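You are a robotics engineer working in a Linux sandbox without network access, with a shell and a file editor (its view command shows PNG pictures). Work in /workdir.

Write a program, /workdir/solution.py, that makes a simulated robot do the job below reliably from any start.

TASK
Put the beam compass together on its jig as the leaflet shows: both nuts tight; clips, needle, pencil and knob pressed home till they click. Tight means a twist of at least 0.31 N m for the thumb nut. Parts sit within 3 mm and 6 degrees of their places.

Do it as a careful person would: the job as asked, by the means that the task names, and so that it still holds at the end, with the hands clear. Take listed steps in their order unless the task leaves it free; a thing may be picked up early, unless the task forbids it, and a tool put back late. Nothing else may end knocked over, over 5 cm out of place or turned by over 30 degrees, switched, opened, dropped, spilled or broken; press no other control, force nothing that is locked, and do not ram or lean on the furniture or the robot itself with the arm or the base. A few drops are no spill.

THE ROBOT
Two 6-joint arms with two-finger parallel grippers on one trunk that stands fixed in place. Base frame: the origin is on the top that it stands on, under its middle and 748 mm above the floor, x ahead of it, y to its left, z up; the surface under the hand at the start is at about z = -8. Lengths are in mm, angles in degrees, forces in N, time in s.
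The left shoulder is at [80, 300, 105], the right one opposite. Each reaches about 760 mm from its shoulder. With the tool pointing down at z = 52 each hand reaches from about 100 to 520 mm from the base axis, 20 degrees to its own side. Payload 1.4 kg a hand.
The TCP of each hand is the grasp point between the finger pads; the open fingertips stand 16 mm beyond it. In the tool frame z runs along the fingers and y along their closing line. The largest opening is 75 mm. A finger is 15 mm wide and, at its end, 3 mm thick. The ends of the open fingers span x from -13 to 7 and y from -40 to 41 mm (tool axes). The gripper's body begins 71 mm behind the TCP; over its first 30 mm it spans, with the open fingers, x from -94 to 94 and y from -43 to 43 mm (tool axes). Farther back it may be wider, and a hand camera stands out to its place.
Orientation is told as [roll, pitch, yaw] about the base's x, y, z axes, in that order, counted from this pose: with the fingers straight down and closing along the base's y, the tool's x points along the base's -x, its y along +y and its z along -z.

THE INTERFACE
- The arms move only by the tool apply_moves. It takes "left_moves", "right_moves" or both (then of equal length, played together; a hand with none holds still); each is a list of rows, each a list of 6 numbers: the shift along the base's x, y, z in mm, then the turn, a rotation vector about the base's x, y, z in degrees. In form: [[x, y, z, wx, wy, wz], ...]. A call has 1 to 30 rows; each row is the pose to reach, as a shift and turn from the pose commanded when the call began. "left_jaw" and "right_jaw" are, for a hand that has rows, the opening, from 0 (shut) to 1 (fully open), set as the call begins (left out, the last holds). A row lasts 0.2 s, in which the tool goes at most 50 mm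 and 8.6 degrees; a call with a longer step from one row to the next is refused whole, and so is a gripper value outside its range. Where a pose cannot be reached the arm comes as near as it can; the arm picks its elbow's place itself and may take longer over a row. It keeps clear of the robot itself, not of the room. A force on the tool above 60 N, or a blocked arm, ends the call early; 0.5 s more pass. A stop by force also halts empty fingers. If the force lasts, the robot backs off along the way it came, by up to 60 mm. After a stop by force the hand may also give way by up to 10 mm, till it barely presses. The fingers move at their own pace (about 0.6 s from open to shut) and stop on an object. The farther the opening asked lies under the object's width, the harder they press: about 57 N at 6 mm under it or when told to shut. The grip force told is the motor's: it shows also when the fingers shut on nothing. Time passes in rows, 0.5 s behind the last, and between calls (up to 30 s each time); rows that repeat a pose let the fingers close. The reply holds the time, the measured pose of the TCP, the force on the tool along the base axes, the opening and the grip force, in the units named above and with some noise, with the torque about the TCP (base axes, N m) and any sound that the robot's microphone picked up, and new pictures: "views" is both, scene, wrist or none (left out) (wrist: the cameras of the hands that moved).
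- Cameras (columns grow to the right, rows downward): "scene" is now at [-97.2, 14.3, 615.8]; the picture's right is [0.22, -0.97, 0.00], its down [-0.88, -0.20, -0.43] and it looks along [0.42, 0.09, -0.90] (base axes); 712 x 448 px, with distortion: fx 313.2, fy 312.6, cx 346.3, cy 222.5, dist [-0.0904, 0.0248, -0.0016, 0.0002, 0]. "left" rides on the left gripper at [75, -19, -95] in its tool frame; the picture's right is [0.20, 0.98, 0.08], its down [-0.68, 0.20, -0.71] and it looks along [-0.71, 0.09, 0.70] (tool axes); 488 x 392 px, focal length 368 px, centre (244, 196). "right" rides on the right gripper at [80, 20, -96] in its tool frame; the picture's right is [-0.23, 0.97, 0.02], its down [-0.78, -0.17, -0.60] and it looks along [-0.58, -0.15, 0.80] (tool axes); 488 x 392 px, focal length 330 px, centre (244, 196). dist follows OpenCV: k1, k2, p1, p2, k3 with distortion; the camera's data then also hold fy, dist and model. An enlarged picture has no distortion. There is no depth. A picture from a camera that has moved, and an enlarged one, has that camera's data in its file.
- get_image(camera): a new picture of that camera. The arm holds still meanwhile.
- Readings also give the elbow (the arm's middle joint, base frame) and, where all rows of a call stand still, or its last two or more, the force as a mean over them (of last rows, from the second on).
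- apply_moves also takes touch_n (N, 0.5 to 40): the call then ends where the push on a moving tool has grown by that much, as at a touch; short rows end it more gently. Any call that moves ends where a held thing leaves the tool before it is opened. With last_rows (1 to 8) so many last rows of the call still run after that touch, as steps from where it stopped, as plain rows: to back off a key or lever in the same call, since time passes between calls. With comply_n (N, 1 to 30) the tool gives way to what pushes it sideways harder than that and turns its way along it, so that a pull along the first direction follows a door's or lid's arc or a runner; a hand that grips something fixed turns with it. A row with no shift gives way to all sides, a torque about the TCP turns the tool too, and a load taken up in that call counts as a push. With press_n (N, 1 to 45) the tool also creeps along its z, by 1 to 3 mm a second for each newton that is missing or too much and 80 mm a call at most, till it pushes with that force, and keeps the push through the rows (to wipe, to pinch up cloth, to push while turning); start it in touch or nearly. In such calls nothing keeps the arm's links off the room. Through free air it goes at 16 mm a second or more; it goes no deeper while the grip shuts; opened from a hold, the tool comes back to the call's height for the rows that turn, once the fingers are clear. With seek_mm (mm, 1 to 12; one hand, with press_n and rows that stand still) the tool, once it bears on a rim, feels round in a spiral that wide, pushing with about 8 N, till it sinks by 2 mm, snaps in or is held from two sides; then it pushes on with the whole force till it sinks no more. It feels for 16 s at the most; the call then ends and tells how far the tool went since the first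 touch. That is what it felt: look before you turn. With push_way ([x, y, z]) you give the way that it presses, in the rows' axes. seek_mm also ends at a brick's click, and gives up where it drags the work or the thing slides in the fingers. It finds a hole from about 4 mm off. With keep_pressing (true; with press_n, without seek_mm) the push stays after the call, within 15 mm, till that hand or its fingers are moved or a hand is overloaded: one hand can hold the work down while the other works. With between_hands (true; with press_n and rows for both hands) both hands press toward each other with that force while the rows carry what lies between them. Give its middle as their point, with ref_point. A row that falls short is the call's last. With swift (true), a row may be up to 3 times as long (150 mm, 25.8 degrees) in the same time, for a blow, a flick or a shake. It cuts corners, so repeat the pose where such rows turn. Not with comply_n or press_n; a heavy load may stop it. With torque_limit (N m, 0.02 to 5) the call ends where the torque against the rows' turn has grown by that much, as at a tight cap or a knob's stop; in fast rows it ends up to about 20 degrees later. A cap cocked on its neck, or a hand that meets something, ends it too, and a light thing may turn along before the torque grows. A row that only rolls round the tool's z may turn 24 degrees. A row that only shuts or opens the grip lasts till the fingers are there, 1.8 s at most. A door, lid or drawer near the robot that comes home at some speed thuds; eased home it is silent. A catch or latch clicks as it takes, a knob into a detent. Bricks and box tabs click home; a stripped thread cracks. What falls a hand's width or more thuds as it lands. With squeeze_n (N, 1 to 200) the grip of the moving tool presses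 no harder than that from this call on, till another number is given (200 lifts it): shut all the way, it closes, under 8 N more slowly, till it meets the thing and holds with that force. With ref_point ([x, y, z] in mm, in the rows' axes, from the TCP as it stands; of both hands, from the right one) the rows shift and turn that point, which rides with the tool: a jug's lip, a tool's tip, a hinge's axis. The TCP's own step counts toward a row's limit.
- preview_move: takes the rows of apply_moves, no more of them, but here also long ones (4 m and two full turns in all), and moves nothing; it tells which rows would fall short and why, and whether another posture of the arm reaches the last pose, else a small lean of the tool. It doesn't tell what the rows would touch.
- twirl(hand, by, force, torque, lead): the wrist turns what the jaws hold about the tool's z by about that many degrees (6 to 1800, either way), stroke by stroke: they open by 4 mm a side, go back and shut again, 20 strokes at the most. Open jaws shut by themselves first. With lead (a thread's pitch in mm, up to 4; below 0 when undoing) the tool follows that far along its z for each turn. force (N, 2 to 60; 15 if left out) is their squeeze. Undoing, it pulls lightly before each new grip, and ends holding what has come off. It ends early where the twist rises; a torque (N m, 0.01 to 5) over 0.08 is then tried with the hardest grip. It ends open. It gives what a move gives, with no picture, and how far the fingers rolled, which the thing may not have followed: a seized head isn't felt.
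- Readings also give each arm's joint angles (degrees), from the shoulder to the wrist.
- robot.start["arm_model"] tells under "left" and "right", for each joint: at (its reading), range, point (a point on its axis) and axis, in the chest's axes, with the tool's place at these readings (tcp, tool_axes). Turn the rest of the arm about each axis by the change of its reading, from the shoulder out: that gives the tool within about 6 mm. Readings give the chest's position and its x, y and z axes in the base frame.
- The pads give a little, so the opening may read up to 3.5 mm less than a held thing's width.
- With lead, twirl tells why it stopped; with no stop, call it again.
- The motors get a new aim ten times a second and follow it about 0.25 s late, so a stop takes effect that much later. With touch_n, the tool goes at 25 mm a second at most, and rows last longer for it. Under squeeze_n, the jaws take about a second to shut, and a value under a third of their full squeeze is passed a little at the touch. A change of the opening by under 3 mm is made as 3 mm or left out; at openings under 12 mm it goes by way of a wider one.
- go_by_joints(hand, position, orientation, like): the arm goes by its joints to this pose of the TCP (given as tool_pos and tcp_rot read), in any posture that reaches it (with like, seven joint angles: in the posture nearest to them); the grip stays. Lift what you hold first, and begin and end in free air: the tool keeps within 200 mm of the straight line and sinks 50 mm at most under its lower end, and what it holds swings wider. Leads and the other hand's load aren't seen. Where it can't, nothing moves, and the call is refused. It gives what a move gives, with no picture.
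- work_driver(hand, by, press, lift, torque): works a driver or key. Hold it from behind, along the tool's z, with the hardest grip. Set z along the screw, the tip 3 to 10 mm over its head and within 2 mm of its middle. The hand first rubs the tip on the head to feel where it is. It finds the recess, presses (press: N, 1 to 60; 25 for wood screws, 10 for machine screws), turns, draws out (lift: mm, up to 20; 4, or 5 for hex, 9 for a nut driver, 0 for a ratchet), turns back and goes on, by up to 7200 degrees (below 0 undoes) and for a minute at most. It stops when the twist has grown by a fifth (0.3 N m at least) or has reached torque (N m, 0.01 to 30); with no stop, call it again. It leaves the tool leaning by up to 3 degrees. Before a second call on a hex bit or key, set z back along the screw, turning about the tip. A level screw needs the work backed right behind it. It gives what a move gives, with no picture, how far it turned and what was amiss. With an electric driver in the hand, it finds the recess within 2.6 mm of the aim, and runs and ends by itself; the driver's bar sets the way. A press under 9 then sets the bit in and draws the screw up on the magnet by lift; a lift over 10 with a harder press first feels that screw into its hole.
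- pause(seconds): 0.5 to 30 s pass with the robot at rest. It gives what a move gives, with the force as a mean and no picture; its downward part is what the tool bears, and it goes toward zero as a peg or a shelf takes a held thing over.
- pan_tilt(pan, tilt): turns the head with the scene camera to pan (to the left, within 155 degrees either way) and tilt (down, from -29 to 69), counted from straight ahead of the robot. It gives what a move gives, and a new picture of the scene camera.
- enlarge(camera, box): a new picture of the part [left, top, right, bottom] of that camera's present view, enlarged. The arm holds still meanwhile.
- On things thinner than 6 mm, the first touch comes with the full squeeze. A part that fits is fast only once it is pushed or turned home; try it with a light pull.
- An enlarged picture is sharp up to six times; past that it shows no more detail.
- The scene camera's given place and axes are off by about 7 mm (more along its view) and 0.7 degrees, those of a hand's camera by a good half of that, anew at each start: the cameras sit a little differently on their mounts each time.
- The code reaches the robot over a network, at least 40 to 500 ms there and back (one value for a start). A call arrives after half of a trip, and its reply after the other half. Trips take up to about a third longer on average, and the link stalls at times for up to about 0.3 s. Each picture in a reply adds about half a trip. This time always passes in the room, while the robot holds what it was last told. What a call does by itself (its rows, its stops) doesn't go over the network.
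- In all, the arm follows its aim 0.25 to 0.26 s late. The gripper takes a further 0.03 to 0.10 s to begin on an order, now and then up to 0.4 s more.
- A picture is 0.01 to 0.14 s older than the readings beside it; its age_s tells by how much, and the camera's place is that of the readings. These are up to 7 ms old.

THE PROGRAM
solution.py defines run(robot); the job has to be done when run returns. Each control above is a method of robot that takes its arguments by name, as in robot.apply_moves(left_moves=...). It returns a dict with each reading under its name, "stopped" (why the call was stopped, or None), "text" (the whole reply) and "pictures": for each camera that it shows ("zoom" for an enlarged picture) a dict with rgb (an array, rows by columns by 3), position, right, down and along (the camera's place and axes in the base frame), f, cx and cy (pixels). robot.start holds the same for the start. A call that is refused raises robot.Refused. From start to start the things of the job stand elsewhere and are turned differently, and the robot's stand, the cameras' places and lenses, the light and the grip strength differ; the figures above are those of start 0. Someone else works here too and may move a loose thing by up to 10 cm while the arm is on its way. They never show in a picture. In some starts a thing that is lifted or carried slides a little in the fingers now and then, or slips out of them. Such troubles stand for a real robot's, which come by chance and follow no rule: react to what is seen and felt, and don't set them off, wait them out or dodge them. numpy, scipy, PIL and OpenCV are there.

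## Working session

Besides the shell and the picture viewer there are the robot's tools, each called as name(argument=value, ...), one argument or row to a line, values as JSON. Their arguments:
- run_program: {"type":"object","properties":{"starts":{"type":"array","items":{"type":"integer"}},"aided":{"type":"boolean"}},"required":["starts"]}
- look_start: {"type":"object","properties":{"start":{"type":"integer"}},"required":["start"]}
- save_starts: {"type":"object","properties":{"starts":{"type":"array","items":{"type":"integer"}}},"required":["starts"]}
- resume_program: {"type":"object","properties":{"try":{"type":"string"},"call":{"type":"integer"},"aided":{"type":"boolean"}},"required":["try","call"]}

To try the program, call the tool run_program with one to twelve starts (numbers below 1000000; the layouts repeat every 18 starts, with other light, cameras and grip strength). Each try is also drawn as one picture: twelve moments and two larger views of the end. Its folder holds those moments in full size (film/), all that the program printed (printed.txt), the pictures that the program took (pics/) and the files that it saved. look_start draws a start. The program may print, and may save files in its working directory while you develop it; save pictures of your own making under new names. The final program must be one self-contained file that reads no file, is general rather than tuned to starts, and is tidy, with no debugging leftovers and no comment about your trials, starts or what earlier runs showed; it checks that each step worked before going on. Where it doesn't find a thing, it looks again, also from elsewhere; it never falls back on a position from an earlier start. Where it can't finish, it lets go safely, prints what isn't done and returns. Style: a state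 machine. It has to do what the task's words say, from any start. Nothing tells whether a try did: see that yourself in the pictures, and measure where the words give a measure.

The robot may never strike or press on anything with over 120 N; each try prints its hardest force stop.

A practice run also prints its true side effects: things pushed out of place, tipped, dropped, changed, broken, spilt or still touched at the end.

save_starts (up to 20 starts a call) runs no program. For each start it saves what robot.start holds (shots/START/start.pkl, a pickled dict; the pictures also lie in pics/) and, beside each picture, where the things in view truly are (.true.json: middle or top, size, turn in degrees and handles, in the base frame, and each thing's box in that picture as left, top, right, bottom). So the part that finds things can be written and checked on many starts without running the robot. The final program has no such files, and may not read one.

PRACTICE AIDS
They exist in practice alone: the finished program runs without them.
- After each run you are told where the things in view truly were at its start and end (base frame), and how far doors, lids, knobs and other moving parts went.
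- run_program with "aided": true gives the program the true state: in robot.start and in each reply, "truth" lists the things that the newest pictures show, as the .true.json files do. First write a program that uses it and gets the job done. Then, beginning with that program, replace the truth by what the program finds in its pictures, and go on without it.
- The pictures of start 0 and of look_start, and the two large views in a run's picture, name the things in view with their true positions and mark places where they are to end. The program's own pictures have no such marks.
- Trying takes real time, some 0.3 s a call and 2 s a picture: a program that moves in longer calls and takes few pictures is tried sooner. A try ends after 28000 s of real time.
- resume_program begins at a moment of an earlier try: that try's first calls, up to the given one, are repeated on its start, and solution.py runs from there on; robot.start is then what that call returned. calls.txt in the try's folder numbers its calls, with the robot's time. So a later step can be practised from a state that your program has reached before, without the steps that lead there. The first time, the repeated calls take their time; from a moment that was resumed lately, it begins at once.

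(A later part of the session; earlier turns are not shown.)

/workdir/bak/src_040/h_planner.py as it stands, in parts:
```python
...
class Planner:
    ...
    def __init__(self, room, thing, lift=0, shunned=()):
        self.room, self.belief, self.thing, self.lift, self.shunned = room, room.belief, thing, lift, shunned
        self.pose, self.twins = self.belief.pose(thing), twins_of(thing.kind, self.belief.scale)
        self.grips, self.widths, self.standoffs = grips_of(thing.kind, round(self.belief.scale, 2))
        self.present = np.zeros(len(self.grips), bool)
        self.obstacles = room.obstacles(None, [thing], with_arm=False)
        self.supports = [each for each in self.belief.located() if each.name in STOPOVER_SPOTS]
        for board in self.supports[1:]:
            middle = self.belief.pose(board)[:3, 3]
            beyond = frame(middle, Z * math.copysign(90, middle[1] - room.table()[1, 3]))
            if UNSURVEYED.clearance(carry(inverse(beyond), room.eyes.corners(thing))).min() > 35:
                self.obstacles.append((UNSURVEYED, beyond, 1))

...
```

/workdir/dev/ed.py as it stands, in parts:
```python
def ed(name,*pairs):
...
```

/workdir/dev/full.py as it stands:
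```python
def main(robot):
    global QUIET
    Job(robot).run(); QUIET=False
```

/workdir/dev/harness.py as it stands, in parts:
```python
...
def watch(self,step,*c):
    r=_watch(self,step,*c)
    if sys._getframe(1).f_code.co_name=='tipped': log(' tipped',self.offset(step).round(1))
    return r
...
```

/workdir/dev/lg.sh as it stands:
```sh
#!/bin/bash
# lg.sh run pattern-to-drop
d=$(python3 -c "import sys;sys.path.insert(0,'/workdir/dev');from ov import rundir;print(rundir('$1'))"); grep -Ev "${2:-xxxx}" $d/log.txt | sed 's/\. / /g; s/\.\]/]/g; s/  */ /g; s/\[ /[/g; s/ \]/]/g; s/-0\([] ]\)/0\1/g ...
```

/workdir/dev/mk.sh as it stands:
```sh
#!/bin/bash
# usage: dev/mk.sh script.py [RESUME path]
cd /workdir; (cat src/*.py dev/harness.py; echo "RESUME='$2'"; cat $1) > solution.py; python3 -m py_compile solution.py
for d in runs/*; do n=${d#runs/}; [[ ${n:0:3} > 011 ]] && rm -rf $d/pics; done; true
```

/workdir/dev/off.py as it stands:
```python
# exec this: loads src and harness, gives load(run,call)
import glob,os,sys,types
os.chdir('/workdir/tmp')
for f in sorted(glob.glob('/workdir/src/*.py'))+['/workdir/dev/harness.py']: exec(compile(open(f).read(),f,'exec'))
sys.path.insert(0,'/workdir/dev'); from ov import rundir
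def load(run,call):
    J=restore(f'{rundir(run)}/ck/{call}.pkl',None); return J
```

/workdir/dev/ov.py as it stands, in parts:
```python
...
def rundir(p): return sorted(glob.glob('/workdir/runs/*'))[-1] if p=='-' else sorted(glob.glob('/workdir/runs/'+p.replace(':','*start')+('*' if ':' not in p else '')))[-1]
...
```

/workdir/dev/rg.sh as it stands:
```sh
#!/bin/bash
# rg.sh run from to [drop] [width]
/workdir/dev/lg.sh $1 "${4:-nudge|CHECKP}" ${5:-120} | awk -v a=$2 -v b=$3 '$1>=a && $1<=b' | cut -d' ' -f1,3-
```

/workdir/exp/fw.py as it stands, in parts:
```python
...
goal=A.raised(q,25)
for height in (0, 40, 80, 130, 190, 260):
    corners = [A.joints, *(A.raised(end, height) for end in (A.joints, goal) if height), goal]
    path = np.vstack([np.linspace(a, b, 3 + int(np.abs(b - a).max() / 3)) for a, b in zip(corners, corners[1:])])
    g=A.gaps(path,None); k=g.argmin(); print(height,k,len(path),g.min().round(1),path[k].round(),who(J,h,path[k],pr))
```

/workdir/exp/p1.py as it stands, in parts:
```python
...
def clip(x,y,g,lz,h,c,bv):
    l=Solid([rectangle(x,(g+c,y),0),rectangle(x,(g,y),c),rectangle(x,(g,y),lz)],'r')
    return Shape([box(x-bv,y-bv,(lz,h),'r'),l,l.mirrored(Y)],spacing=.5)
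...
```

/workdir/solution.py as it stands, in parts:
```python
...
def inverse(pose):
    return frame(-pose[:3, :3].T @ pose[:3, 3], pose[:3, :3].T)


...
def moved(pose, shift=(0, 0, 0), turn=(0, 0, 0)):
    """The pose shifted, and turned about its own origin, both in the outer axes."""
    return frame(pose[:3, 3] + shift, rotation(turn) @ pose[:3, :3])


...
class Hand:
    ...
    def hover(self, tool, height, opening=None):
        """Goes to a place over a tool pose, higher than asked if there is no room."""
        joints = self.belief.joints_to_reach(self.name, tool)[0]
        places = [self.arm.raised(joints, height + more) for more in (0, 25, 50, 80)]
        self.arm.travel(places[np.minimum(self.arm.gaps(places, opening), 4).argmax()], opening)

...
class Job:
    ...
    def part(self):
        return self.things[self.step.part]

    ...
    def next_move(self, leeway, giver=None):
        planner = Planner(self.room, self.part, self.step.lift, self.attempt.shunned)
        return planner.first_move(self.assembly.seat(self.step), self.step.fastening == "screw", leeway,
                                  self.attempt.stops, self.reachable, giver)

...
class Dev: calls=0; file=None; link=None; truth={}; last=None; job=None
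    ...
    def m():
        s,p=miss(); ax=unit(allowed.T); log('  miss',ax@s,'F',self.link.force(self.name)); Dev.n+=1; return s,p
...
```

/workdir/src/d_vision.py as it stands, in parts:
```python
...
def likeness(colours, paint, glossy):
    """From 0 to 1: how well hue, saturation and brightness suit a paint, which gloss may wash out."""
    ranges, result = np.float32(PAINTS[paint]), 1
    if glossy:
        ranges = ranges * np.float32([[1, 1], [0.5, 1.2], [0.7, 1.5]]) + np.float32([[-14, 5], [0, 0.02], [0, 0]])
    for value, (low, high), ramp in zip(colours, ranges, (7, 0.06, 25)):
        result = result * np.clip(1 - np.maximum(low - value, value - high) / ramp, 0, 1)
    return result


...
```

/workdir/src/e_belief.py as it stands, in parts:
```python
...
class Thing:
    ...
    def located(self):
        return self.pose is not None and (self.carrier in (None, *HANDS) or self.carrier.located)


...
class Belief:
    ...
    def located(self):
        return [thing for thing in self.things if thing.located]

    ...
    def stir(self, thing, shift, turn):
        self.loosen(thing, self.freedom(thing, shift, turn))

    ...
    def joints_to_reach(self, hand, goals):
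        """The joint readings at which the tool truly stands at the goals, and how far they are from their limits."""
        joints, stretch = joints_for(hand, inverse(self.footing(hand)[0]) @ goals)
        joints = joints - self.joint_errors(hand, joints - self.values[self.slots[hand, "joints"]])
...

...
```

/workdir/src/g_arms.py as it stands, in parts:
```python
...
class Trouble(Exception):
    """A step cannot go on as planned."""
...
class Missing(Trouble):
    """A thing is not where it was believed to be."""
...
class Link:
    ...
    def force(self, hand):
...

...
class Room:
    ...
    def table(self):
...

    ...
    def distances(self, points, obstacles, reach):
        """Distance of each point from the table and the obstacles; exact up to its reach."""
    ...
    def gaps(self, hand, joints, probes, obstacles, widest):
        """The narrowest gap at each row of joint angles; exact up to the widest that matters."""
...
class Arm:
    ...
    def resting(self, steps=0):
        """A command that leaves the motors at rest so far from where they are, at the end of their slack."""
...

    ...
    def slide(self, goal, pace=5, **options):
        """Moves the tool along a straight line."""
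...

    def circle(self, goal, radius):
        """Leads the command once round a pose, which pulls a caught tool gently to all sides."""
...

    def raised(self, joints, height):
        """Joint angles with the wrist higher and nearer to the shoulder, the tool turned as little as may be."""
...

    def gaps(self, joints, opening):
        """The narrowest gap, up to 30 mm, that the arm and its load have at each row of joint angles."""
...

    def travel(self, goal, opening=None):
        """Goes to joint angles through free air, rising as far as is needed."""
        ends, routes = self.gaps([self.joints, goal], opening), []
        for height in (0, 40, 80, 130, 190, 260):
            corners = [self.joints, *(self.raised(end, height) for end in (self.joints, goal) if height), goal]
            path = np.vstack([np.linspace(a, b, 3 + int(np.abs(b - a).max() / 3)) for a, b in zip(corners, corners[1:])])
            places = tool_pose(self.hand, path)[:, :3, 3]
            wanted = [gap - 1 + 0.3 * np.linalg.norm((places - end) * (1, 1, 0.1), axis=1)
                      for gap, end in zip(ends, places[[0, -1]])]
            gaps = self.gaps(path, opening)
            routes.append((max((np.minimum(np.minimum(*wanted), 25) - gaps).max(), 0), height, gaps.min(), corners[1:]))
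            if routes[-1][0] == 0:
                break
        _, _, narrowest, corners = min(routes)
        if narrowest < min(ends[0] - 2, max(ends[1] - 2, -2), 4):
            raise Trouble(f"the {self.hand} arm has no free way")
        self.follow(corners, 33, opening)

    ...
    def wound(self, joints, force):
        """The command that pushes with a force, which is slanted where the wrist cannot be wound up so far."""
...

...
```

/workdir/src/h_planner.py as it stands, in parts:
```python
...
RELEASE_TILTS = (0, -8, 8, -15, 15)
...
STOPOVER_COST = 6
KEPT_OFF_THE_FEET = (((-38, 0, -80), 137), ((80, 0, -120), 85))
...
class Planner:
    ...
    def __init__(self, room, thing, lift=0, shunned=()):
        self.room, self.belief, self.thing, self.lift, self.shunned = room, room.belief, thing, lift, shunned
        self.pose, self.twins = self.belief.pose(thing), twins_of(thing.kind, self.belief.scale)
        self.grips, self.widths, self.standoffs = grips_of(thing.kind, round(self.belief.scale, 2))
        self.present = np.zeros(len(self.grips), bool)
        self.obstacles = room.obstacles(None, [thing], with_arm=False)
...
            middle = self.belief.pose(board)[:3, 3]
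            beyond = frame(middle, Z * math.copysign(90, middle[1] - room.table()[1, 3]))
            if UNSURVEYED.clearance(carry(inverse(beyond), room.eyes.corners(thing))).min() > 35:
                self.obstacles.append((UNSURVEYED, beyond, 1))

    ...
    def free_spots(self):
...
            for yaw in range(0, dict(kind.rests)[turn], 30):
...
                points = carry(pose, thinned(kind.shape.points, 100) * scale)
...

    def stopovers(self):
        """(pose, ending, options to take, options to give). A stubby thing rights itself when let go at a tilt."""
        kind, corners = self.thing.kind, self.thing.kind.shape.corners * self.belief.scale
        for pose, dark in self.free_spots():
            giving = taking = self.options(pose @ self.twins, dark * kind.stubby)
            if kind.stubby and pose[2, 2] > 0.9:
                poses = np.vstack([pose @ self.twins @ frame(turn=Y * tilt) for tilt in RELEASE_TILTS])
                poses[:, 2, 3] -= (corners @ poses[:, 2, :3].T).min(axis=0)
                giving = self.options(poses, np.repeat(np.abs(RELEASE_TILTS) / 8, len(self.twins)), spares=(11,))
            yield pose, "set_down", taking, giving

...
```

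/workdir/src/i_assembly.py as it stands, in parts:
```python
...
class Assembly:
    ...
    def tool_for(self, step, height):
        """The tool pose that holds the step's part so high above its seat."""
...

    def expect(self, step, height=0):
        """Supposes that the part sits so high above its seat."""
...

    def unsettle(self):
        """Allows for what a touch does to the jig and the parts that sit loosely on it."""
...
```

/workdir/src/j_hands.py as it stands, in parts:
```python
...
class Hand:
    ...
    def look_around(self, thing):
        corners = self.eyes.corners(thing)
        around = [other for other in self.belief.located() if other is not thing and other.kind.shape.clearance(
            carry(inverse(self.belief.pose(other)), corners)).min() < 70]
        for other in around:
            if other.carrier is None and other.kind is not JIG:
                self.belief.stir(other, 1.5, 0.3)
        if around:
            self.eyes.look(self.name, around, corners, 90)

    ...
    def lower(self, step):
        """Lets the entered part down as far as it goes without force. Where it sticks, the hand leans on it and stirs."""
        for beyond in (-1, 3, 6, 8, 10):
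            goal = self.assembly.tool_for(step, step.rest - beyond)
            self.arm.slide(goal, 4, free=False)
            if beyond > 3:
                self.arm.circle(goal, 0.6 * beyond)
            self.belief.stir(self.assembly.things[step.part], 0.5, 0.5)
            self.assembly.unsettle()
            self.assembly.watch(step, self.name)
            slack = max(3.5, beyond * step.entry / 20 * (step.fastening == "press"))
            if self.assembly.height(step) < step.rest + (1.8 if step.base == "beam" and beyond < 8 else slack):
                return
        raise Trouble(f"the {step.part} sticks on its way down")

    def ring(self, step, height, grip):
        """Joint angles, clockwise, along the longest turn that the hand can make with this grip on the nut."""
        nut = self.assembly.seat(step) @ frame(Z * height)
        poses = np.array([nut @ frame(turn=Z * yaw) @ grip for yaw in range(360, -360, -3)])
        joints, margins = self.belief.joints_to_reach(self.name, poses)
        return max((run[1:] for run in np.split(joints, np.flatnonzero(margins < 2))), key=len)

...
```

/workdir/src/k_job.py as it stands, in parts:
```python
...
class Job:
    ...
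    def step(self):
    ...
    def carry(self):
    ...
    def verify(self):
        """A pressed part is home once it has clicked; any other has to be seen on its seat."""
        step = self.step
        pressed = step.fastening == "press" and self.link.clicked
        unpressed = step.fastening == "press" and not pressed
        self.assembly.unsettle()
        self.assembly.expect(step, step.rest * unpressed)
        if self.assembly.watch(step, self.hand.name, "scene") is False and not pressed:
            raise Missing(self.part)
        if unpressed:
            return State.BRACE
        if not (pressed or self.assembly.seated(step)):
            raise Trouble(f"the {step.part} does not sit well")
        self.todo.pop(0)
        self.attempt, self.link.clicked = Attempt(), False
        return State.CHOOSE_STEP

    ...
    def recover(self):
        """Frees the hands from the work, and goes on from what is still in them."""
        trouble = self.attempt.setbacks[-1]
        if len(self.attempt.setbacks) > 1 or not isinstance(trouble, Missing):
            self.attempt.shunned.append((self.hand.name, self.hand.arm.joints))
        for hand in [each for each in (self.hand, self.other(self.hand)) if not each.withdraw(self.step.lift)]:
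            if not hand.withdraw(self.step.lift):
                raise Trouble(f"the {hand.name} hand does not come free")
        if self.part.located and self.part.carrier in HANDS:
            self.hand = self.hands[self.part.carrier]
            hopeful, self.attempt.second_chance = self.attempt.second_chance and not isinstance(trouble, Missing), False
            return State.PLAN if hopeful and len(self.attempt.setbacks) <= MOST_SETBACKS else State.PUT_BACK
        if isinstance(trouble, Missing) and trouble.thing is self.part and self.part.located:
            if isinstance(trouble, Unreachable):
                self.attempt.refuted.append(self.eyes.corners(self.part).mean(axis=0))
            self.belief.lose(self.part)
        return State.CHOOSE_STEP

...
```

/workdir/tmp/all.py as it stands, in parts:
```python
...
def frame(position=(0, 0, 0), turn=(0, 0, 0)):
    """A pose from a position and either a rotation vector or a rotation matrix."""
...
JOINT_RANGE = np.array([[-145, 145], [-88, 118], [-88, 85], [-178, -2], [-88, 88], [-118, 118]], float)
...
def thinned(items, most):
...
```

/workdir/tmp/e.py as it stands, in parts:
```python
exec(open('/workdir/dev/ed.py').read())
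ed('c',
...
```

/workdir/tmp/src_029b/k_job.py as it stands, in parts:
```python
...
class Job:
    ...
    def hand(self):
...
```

```bash
cd /workdir && ls tmp/sv | tr '\n' ' '; cat dev/ed.py; python3 - <<'E'
exec(open('/workdir/dev/ed.py').read())
ed('h',('STOPOVER_SPOTS = ','STOPOVER_COST = 6'),'''STOPOVER_SPOTS = [(x, -44, 21.8) for x in (-120, 0, 120)] + [(x, 105, 0) for x in (-110, 0, 110)] + [(0, -130, 0)]
''',
'''        self.supports = [each for each in self.belief.located() if each.name in STOPOVER_SPOTS]
        for board in self.supports[1:]:
''','''        for board in (each for each in self.belief.located() if each.kind.fittings):
''',
('        """Poses in which the thing can stand on the jig','    def stopovers'),'''        """Poses in which the thing can stand on the jig's base or on the table by it, and whether that is the dark base."""
        kind, scale, jig = self.thing.kind, self.belief.scale, self.room.table()
        for spot, turn in itertools.product(np.array(STOPOVER_SPOTS), kind.stands):
            for yaw in range(0, dict(kind.rests)[turn], 30):
                pose = jig @ kind.resting(turn, yaw, spot * scale, scale)
                points = carry(pose, thinned(kind.shape.points, 100) * scale)
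                if self.room.distances(points + 9 * Z, self.obstacles, 9).min() > 8:
                    yield pose, spot[2] > 0

''')
E
sed -n 8,14p src/h_planner.py; python3 - <<'E'
exec(open('/workdir/dev/off.py').read())
cs=sorted(int(f[:-4]) for f in os.listdir(rundir('040:141')+'/ck'))
for c in cs:
    J=load('040:141',c)
    if not J.uncalibrated: break
B=J.belief; pickle.dump((B.scale,{n:B.pose(t) for n,t in J.things.items() if t.located},J.things['head board'].kind.shape.high),open('/workdir/tmp/sv/15.pkl','wb')); print(c,[n for n,t in J.things.items() if not t.located])
E
```

```text
0.pkl 1.pkl 10.pkl 11.pkl 12.pkl 13.pkl 14.pkl 16.pkl 17.pkl 2.pkl 3.pkl 4.pkl 5.pkl 6.pkl 7.pkl 8.pkl 9.pkl def ed(name,*pairs):
    import glob
    p=glob.glob(f'/workdir/src/{name}_*.py')[0] if len(name)==1 else '/workdir/'+name; s=open(p).read()
    for a,b in zip(pairs[::2],pairs[1::2]):
        if isinstance(a,tuple):
            i=s.index(a[0]); j=s.index(a[1],i) if a[1] else len(s); s=s[:i]+b+s[j:]
        else:
            assert a in s,(name,a); s=s.replace(a,b)
    open(p,'w').write(s)
STOPOVER_SPOTS = [(x, -44, 21.8) for x in (-120, 0, 120)] + [(x, 105, 0) for x in (-110, 0, 110)] + [(0, -130, 0)]
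STOPOVER_COST = 6
KEPT_OFF_THE_FEET = (((-38, 0, -80), 137), ((80, 0, -120), 85))
PRESSING_SAG = 6
STRETCHED_ELBOW = -35
UNSURVEYED = Shape([box((150, 400), 300, (0, 60), "paper")], spacing=100)

132 []
```

```bash
cd /workdir && mkdir -p /tmp/old && cp bak/src_040/*.py /tmp/old/ && sed 's#/workdir/src/#/tmp/old/#' dev/off.py > /tmp/off_old.py && sed 's#/workdir/dev/off.py#/tmp/off_old.py#' exp/pl.py > /tmp/pl_old.py; export OMP_NUM_THREADS=1 OPENBLAS_NUM_THREADS=1; (python3 /tmp/pl_old.py $(seq 0 17) > /tmp/pl_old.txt 2>&1 &) ; timeout 570 python3 exp/pl.py $(seq 0 17) > /tmp/pl_new.txt 2>&1; cat /tmp/pl_old.txt; echo; cat /tmp/pl_new.txt
```

```text
0 n0L p1L b9R-8/-8>L15/15 p5L p5L n2L n3L c35R-15/-15>R-38/37>L-7/-8 c21R-31/60 n5L p3R k14R-14/67 14s
1 n2L p2L b2L p5L p5L n2L n2L c17R-40/38>L0/0 c16R-30/60 n3L p3L k15L-20/67 9s
2 n1L p3L b2R p5L p7L n2L n6L c33R24/-53>L23/23 c20R24/-53>R-15/-15 n5R p5R k13R28/-52 14s
3 n0L p2L b26R5/45>L47/15 p5L p6L n2L n5L c29L43/-45>L-15/-15 c21R31/-45>R15/15 n5R p3R k15L20/-60 12s
4 n0L p1L b7R p5L p5L n2L n3L c26L39/-38>L15/15 c18R32/-45>R15/15 n5R p3R k10R33/-45 12s
5 n1L p2L b8R p5L p6L n2L n3L c!NONE c17R29/-45>R15/15 n7R p4R k11R29/-60 11s
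6 n0L p2L b7R p5L p5L n2L n3L c18R29/-45>L15/15 c21R13/15>R-38/52 n6L p10L-38/-37 k13R36/-52 10s
7 n1L p7L>R0/0 b2R p5R p7R n2R n3R c24R7/8>L-45/45 c25R-5/-7>L30/-45>R15/15 n4R p4R k13R26/-60 14s
8 n0L p2L b3R p5L p6L n2L n8L c24L32/-45>L15/15 c15R-39/52 n4R p3R k17L14/-60 9s
9 n0L p9L23/22>L0/0 b1L p6L p4L n2L n2L c22L32/-45>L0/0 c22L-40/38>L1/0 n3L p4L k17L-8/-2>L-39/45 13s
10 n1L p1L b!12R15/15 p4L p6L n2L n2L c38R-22/-7>R-30/45>L15/15 c22R-41/52 n5R p3R k10L22/-60 15s
11 n0L p1L b4R p4L p5L n2L n4L c34R-8/-8>L53/-38 c6R n4L p8R k14R35/-52 10s
12 n0L p0L b2R p5L p7L n2L n14L-31/-30>L7/8 c22R33/-45>L22/23 c16R31/-45>R15/15 n6R p3R k10R35/-53 14s
13 n0L p2L b9R-15/-7>R15/15 p5L p5L n2L n6L c21R-30/45>L-7/-8 c16R-29/60 n4L p4L k12L21/-60 13s
14 n1L p1L b6R p5L p5L n2L n12L-23/-22>L8/8 c!57L50/45>L-37/53 c22R-6/-8>R-45/45 n19L33/30 p3R k11L28/-60 18s
15 n0L p1L b3R p4L p6L n2L n5L c25R-1/0>R-30/45>L15/15 c23R1/0>R-38/52 n6R p4R k16R3/6>R-39/45 13s
16 n1R p4R b1R p5R p5R n2R n4R c22R2/0>L-45/45 c23R0/0>L30/-45>R0/0 n4R p4R k14R23/-67 12s
17 n1L p4L b1R p5L p14L39/38 n2L n5R c24R23/-53>L23/23 c22R-7/-8>R-45/45 n4R p4R k20R17/-68 10s

0 n0L p1L b9R-8/-8>L8/8 p5L p5L n2L n3L c34L-23/-22>R-38/37>L-7/-8 c21R-31/60 n5L p3R k14R-14/67 13s
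1 n2L p2L b2L p5L p5L n2L n2L c17R-40/37>L0/0 c16R-30/60 n3L p3L k15L-20/67 7s
2 n1L p3L b2R p5L p7L n2L n6L c33R24/-53>L23/23 c20R24/-53>R-15/-15 n5R p5R k13R28/-52 13s
3 n0L p2L b26R5/45>L47/15 p5L p6L n2L n3L c28R43/-45>L15/15 c20R31/-45>R15/15 n5R p3R k15L20/-60 10s
4 n0L p1L b7R p5L p5L n2L n3L c24R1/0>L-38/53 c21R32/-45>R22/22 n5R p3R k10R33/-45 13s
5 n1L p2L b8R p5L p6L n2L n3L c!NONE c20R-29/60 n7R p4R k11R29/-60 11s
6 n0L p2L b7R p5L p5L n2L n3L c18R29/-45>L15/15 c22R13/15>R-37/52 n6L p10L-38/-37 k13R36/-52 10s
7 n1L p7L>R0/0 b2R p5R p7R n2R n3R c24R1/0>L-38/53 c23R-5/-8>R30/-45>R0/0 n4R p4R k13R26/-60 14s
8 n0L p2L b3R p5L p6L n2L n8L c24L-40/53 c15R-39/52 n4R p3R k17L14/-60 9s
9 n0L p9L23/22>L0/0 b1L p6L p4L n2L n2L c20L32/-45>L0/0 c22L-40/37>L0/0 n3L p4L k16L-8/-2>L-39/45 11s
10 n1L p1L b!12R15/15 p4L p6L n2L n2L c37R-22/-8>L30/-45>L15/15 c22R-41/52 n5R p3R k10L22/-60 15s
11 n0L p1L b4R p4L p5L n2L n4L c34R-8/-8>L53/-38 c6R n4L p8R k14R35/-52 11s
12 n0L p0L b2R p5L p7L n2L n14L-31/-30>L8/8 c23R33/-45>L15/15 c18R39/-37>R15/15 n6R p3R k10R35/-53 15s
13 n0L p2L b10R-15/-8>L8/8 p5L p5L n2L n3L c19R-30/45>L0/0 c16R-29/60 n4L p4L k12L21/-60 12s
14 n1L p1L b6R p5L p5L n2L n12L-23/-22>L8/8 c!59L50/45>R30/-45>L15/15 c22R-6/-8>R-37/52 n19L33/30 p3R k11L28/-60 23s
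15 n0L p1L b3R p4L p6L n2L n5L c25R-1/0>R-30/45>L15/15 c24R1/0>R-37/52 n6R p4R k16R3/6>L24/-60 15s
16 n1R p4R b1R p5R p5R n2R n4R c23R32/-45>R0/0 c23R30/-45>R0/0 n4R p4R k14R23/-67 12s
17 n1L p4L b1R p5L p14L39/38 n2L n5R c22R-7/-8>L-37/53 c24R-7/-8>L-37/38>R15/15 n4R p4R k20R17/-68 13s
```

```bash
cd /workdir && python3 - <<'E'
exec(open('/workdir/dev/ed.py').read())
ed('h','[(x, 105, 0) for x in (-110, 0, 110)] + [(0, -130, 0)]','[(x, 100, 0) for x in (-110, 0, 110)] + [(0, -125, 0)]')
ed('j','corners)).min() < 70]','corners)).min() < 80]')
ed('g','''        for height in (0, 40, 80, 130, 190, 260):
            corners = [self.joints, *(self.raised(end, height) for end in (self.joints, goal) if height), goal]
''','''        back = np.clip(self.belief.joints_to_reach(self.hand, self.pose @ frame(-45 * Z))[0], *(JOINT_RANGE + (1, -1)).T)
        for first, height in itertools.product((self.joints, back), (0, 40, 80, 130, 190, 260)):
            corners = [self.joints, first, *(self.raised(end, height) for end in (first, goal) if height), goal]
''','"""Goes to joint angles through free air, rising as far as is needed."""','"""Goes to joint angles through free air, drawing back and rising as far as is needed."""',
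'''.max(), 0), height, gaps.min(), corners[1:]))''','''.max(), 0), gaps.min(), corners[1:]))''',
'_, _, narrowest, corners = min(routes)','_, narrowest, corners = min(routes, key=lambda route: route[0])')
ed('d','[[1, 1], [0.5, 1.2], [0.7, 1.5]]) + np.float32([[-14, 5], [0, 0.02], [0, 0]])','[[1, 1], [0.5, 1.2], [0.4, 1.5]]) + np.float32([[-14, 5 + 7 * (paint == "brown")], [0, 0.02], [0, 0]])')
E
dev/rg.sh 040:143 1255 1325 'nudge|CHECKP|preview' 140 | tail -75
```

```text
1255 see scene pencil True [0.82 e0.85 b0.86 c0.94 sh0.70 su3] d 0.8mm 0.3deg
1260 see right beam board True [0.85 e0.87 b0.88 c0.98 sh0.63 su4] d 0.8mm 0.4deg
1260 see right knob True [0.80 e0.83 b0.84 c0.92 sh0.83 su1] d 1.2mm 0.7deg
1261 see right pencil True [0.67 e0.72 b0.75 c0.85 sh0.91 su2] d 0.8mm 0.4deg
1261 exam settle pencil [0 0 0]
1261 PLAN pencil right insert cost 3.7 open 32 lean 15/15 cpu 0.6
1263 PLAN pencil right insert cost 3.6 open 32 lean 15/15 cpu 0.4
1266 see right beam board True [0.86 e0.87 b0.87 c0.97 sh0.64 su1] d 0.5mm 0.1deg
1266 see right knob True [0.82 e0.84 b0.86 c0.92 sh0.81 su0] d 0.7mm 0.4deg
1267 see right pencil True [0.61 e0.67 b0.68 c0.81 sh0.91 su0] [0.62 e0.67 b0.68 c0.81 sh0.91 su0] d 0.2mm 0.1deg
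1269 see right pencil True [0.57 e0.63 b0.64 c0.79 sh0.88 su0] [0.58 e0.63 b0.64 c0.79 sh0.89 su0] d 0.1mm 0.1deg
1269 miss [-0.35 0.45 0.25 0.04 -0.17 -0.14] F [1.2 0.3 1.1]
1269 aim 1 0.2
1271 see right pencil True [0.63 e0.68 b0.72 c0.82 sh0.81 su0] [0.63 e0.69 b0.72 c0.81 sh0.81 su0] d 0.4mm 0.0deg
1271 miss [-0.48 0.45 0.64 0.14 -0.1 0.11] F [2.7 1.4 0.1]
1271 aim 1 0.6
1274 see right pencil True [0.57 e0.66 b0.74 c0.68 sh0.72 su1] [0.57 e0.66 b0.74 c0.67 sh0.72 su0] d 1.0mm 0.7deg
1275 PLAN pencil right insert cost 1.5 open 0 lean 15/16 cpu 0.2
1277 see right pencil True [0.55 e0.64 b0.71 c0.66 sh0.72 su0] [0.56 e0.64 b0.71 c0.66 sh0.72 su0] d 0.2mm 0.1deg
1278 see right jig True [0.74 e0.83 b0.89 c0.76 sh0.17 su2] d 1.3mm 0.2deg
1278 see right pencil head True [0.94 e0.95 b0.95 c1.00 sh0.25 su2] d 0.3mm 0.1deg
1278 see right pencil True [0.55 e0.65 b0.71 c0.65 sh0.71 su0] [0.54 e0.63 b0.71 c0.64 sh0.70 su0] d 0.1mm 0.0deg
1279 see scene jig True [0.91 e0.91 b0.92 c0.99 sh0.14 su0] d 0.0mm 0.0deg
1279 see scene pencil head None d 0.0mm 0.0deg
1279 see scene pencil None d 0.0mm 0.0deg
1281 see scene jig True [0.87 e0.87 b0.88 c0.99 sh0.14 su0] d 0.0mm 0.0deg
1281 see scene pencil head None d 0.0mm 0.0deg
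1281 see scene pencil None d 0.0mm 0.0deg
1282 see right jig True [0.88 e0.90 b0.91 c0.94 sh0.14 su0] d 0.3mm 0.0deg
1282 see right pencil head True [0.92 e0.92 b0.92 c1.00 sh0.22 su1] d 0.2mm 0.1deg
1282 see right pencil True [0.54 e0.63 b0.72 c0.64 sh0.72 su0] [0.56 e0.65 b0.75 c0.65 sh0.72 su0] d 0.0mm 0.1deg
1282 miss [-0.13 -0.01 0.69 0.66 0.84 0.01] F [1 0.2 1.3]
1282 aim 1 0.7
1283 dip 13.0 11.5 [-0.5 -1.4 1.1]
1284 see right jig True [0.87 e0.88 b0.88 c0.97 sh0.12 su0] d 0.1mm 0.0deg
1284 see right pencil head True [0.92 e0.92 b0.92 c1.00 sh0.18 su0] d 0.1mm 0.1deg
1284 see right pencil True [0.56 e0.65 b0.72 c0.66 sh0.67 su0] [0.58 e0.67 b0.75 c0.67 sh0.67 su0] d 0.1mm 0.1deg
1284 INSERT pencil [1.1 -0.7 44.9 -1.6 -2.2 0]
1286 see right jig True [0.77 e0.82 b0.82 c0.90 sh0.10 su5] d 1.6mm 0.2deg
1286 see right pencil head None [0.18 e0.28 b0.31 c0.52 sh0.24 su17] [0.24 e0.38 b0.44 c0.55 sh0.28 su26] d 0.0mm 0.0deg
1286 see right pencil True [0.60 e0.66 b0.69 c0.77 sh0.57 su1] [0.58 e0.65 b0.68 c0.75 sh0.57 su1] d 0.3mm 0.9deg
1288 see right jig True [0.78 e0.82 b0.82 c0.90 sh0.11 su4] d 0.9mm 0.2deg
1288 see right pencil head None [0.20 e0.29 b0.33 c0.50 sh0.24 su11] [0.24 e0.37 b0.41 c0.55 sh0.28 su21] d 0.0mm 0.0deg
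1288 see right pencil True [0.61 e0.66 b0.69 c0.79 sh0.58 su0] [0.60 e0.67 b0.70 c0.77 sh0.56 su0] d 0.1mm 0.8deg
1291 see right jig True [0.77 e0.81 b0.81 c0.89 sh0.11 su1] d 0.5mm 0.1deg
1291 see right pencil head None [0.21 e0.29 b0.32 c0.50 sh0.25 su7] [0.25 e0.39 b0.46 c0.53 sh0.30 su24] d 0.0mm 0.0deg
1291 see right pencil True [0.62 e0.68 b0.70 c0.80 sh0.57 su1] [0.62 e0.68 b0.71 c0.79 sh0.57 su0] d 0.3mm 0.7deg
1294 see right jig True [0.72 e0.76 b0.76 c0.89 sh0.11 su2] d 0.8mm 0.1deg
1294 see right pencil head None [0.20 e0.27 b0.30 c0.52 sh0.25 su6] [0.27 e0.43 b0.49 c0.56 sh0.28 su25] d 0.0mm 0.0deg
1294 see right pencil True [0.64 e0.70 b0.72 c0.79 sh0.56 su0] [0.66 e0.72 b0.74 c0.79 sh0.56 su0] d 0.3mm 0.5deg
1296 PLACE pencil [-1 0.3 15.9 1.9 0.8 0]
1297 see right jig True [0.59 e0.66 b0.67 c0.76 sh0.08 su4] [0.61 e0.68 b0.69 c0.75 sh0.08 su2] d 1.9mm 0.3deg
1297 see right pencil head None [0.21 e0.25 b0.27 c0.57 sh0.21 su1] [0.21 e0.35 b0.40 c0.59 sh0.23 su29] d 0.0mm 0.0deg
1297 see right pencil False [0.14 e0.23 b0.24 c0.64 sh0.94 su19] [0.21 e0.32 b0.37 c0.49 sh0.87 su13] d 0.0mm 0.0deg
1298 see scene jig True [0.90 e0.91 b0.92 c0.99 sh0.10 su2] d 0.4mm 0.1deg
1298 see scene pencil head None d 0.0mm 0.0deg
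1298 see scene pencil None d 0.0mm 0.0deg
1298 TROUBLE verify the pencil is not where it should be
1305 see scene jig True [0.85 e0.88 b0.90 c0.92 sh0.65 su3] d 0.2mm 0.0deg
1306 see scene beam board True [0.84 e0.87 b0.87 c0.99 sh1.00 su9] d 1.2mm 0.2deg
1308 see scene head board True [0.97 e0.97 b0.97 c1.00 sh1.00 su0] d 0.1mm 0.0deg
1309 exam scene pencil 0.62 [289 -128 71] up [0 0.2 1]
1310 exam scene pencil -0.06 [242 -302 12] up [0 1 0.2]
1312 exam scene pencil 0.01 [239 -314 58] up [0.1 -0.1 1]
1312 see scene pencil True [0.66 e0.76 b0.82 c0.67 sh0.73 su0] d 1.6mm 1.1deg
1318 see right jig True [0.72 e0.77 b0.79 c0.82 sh0.54 su1] d 1.0mm 0.1deg
1318 see right pencil head None [0.35 e0.39 b0.40 c0.79 sh0.28 su1] [0.54 e0.64 b0.64 c0.87 sh0.29 su22] d 0.0mm 0.0deg
1318 see right pad 2 None [0.38 e0.52 b0.57 c0.35 sh0.07 su3] d 0.0mm 0.0deg
1318 see right nut 2 True [0.46 e0.76 b0.80 c0.90 sh0.88 su90] [0.67 e0.76 b0.80 c0.89 sh0.88 su21] d 7.1mm 9.4deg
1318 see right clip 2 True [0.60 e0.75 b0.75 c1.00 sh0.87 su49] [0.79 e0.85 b0.85 c1.00 sh0.96 su18] d 8.0mm 4.4deg
1318 see right beam True [0.27 e0.46 b0.55 c0.11 sh0.53 su7] [0.80 e0.84 b0.84 c0.95 sh0.56 su9] d 5.6mm 0.9deg
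1319 see right pencil True [0.73 e0.79 b0.84 c0.81 sh0.68 su1] d 2.1mm 0.2deg
1319 exam settle pencil [0.1 0 -0.4]
1319 PLAN pencil right insert cost 2.9 open 32 lean 16/8 cpu 1.1
1319 TROUBLE plan no hand can bring the pencil to its place
```

```bash
cd /workdir && for d in runs/03[5-9]_start1* runs/040_start*; do [ -f $d/log.txt ] && echo -n "${d#runs/}: " && grep -E "(INSERT|PLACE) (needle|pencil) \[" $d/log.txt | sed 's/\. / /g; s/\.\]/]/g; s/  */ /g; s/\[ /[/g; s/ \]/]/g' | awk '{if($3=="INSERT"){c=$1; printf "%s(%s,%s t%s,%s)",substr($4,1,1),substr($5,2),$6,$8,$9}else{printf ">%d:z%s  ",$1-c,$7}}' ; echo; done | grep "("
```

```text
035_start11: n(-1.1,-0.4 t-2.5,1.5)>4:z4.7  p(0,0.5 t-1.1,1.5)>4:z3.1  
035_start13: n(-0.1,1.3 t-1.6,-0.9)>6:z2.4  p(-0.6,-1.8 t-2.1,1.3)>4:z3.6  
038_start127: n(-0.4,-0.1 t-2,-0.7)
038_start128: n(1.1,-0.6 t-0.4,-1.1)>4:z2.4  p(0.4,-0.5 t-0.8,-0.8)>4:z2.5  
038_start130: n(2.1,-1.7 t-1.3,-1)>4:z1.8  p(0.2,-0.8 t-1.3,-0.9)>4:z3.7  
038_start132: n(-1,-1.5 t-1.8,1.6)>4:z4.8  p(0.3,-0.4 t-1.6,1.1)>4:z3  
038_start133: n(0.4,-1.4 t-2.1,-0.9)>4:z2.9  p(0.7,-1.7 t-3.1,-0.2)>4:z3.9  
038_start134: n(0.2,-0.3 t-0.3,-0.3)>4:z6  p(0.8,-0.6 t-1.9,-1)>4:z2.1  
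040_start136: n(-0.7,-0.6 t-1.5,1.7)>9:z13.1  p(1,-1.1 t-1.1,-1.6)>4:z3.4  
040_start137: n(-0.7,-0.9 t-2.5,1.6)>4:z3.6  p(-0.1,-0.8 t-0.9,1.1)>4:z4.1  
040_start139: n(-0.4,-0.5 t-1.8,0.3)>6:z6.8  p(-0.7,-1.2 t-2.2,1)>4:z4.2  
040_start142: n(0.6,0.7 t-1.9,-0.8)>9:z5.1  p(0.3,-1.4 t-2.8,-0.8)>4:z3.7  
040_start143: n(0.7,0.1 t-1.8,-1.5)>4:z3.3  p(1.1,-0.7 t-1.6,-2.2)>12:z15.9  
040_start144: n(-0.7,-0.3 t-2.4,1.4)>4:z4.1  p(0.4,-0.1 t-1,-1.6)>4:z2.8  
040_start145: n(0.6,-1.4 t-2.9,-0.8)>4:z3.9  p(-0.4,-1.4 t-3,0.7)>4:z4.1  
040_start146: n(1.5,-0.6 t-0.6,-1.4)>4:z3.2  p(1.1,-0.7 t-1.8,-1.7)>4:z3.6  
```

```bash
cd /workdir && python3 - <<'E'
exec(open('/workdir/dev/ed.py').read())
ed('j',('        """Lets the entered part down as far','    def ring'),'''        """Lets the entered part down as far as it goes without force. Where it sticks, the hand leans on it and stirs."""
        def sink(height, stirring=0):
            goal = self.assembly.tool_for(step, height)
            self.arm.slide(goal, 4, free=False)
            if stirring > 2:
                self.arm.circle(goal, stirring)
            self.belief.stir(self.assembly.things[step.part], 0.5, 0.5)
            self.assembly.unsettle()
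            self.assembly.watch(step, self.name)

        for stage in np.arange(step.depth * self.belief.scale - 12, 24, -12):
            sink(stage)
        for beyond in (-1, 3, 6, 8, 10):
            sink(step.rest - beyond, 0.6 * beyond)
            slack = max(3.5, beyond * step.entry / 20 * (step.fastening == "press"))
            if self.assembly.height(step) < step.rest + (1.8 if step.base == "beam" and beyond < 8 else slack):
                return
        raise Trouble(f"the {step.part} sticks on its way down")

''')
ed('k','''        self.assembly.expect(step, step.rest * unpressed)
        if self.assembly.watch(step, self.hand.name, "scene") is False and not pressed:
            raise Missing(self.part)
''','''        for height in (step.rest * unpressed, self.assembly.height(step)):
            self.assembly.expect(step, height)
            if self.assembly.watch(step, self.hand.name, "scene") is not False or pressed:
                break
        else:
            raise Missing(self.part)
''','''        trouble = self.attempt.setbacks[-1]
''','''        trouble = self.attempt.setbacks[-1]
        self.upright &= self.step.fastening != "press"
''')
E
dev/rg.sh 040:138 962 1085 'nudge|CHECKP|preview|board|jig' 140 | awk '!/exam/ || $5>0.42' | tail -40
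```

```text
962 see scene pencil head True [0.87 e0.89 b0.90 c0.97 sh0.50 su1] d 0.3mm 0.4deg
962 see scene nut 2 True [0.81 e0.84 b0.88 c0.91 sh0.92 su1] d 0.8mm 1.2deg
962 tipped [0.1 -0.5 0.3 -0.4 -1.1 0]
964 see scene needle False [0.10 e0.14 b0.16 c0.31 sh0.99 su2] [0.08 e0.13 b0.14 c0.31 sh1.00 su3] d 0.0mm 0.0deg
973 exam scene needle 0.5 [183 -249 -13] up [0 1 -0.1]
1000 exam right needle 0.5 [203 -112 -22] up [0 1 -0.1]
1003 exam right needle 0.9 [185 -248 -7] up [0 1 0]
1003 see right needle True [0.89 e0.89 b0.89 c1.00 sh0.65 su0] d 0.4mm 0.3deg
1004 TROUBLE approach the needle is not where it was
1020 exam scene needle 0.46 [180 -245 -4] up [0 1 -0.1]
1050 exam right needle 0.48 [198 -41 17] up [0 1 -0.1]
1075 exam left needle 0.49 [188 -236 13] up [0 1 -0.2]
1081 see left needle True [0.58 e0.58 b0.58 c1.00 sh0.33 su0] [0.56 e0.56 b0.56 c1.00 sh0.34 su0] d 0.3mm 0.8deg
1082 TROUBLE approach the needle is not where it was
```

```bash
cd /workdir && dev/mk.sh dev/full.py && python3 -c "import ast;ast.parse(open('solution.py').read())" && cat > /tmp/t.py <<'E'
exec(open('/workdir/dev/off.py').read())
J=load('040:141',766); J.reachable=lambda *a:True; m=J.next_move(3); H=J.hands[m.hand]
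H.arm.follow=lambda c,*a:print(np.round(c))
H.hover(moved(m.target,Z*J.step.lift)@inverse(J.part.pose),25)
print(H.arm.wound(H.arm.joints,-40*Z)-H.arm.joints)
E
python3 /tmp/t.py
```

```text
[[-57. -19.  56. -89.  10.  -6.]
 [-57. -23.  28. -57.  10.  -6.]
 [ -7.   2. -12.  -5. -35.  97.]
 [ -7.  -2.  22. -21. -35.  97.]]
[ 0.27  9.93  6.97 24.5  -5.29  1.68]
```

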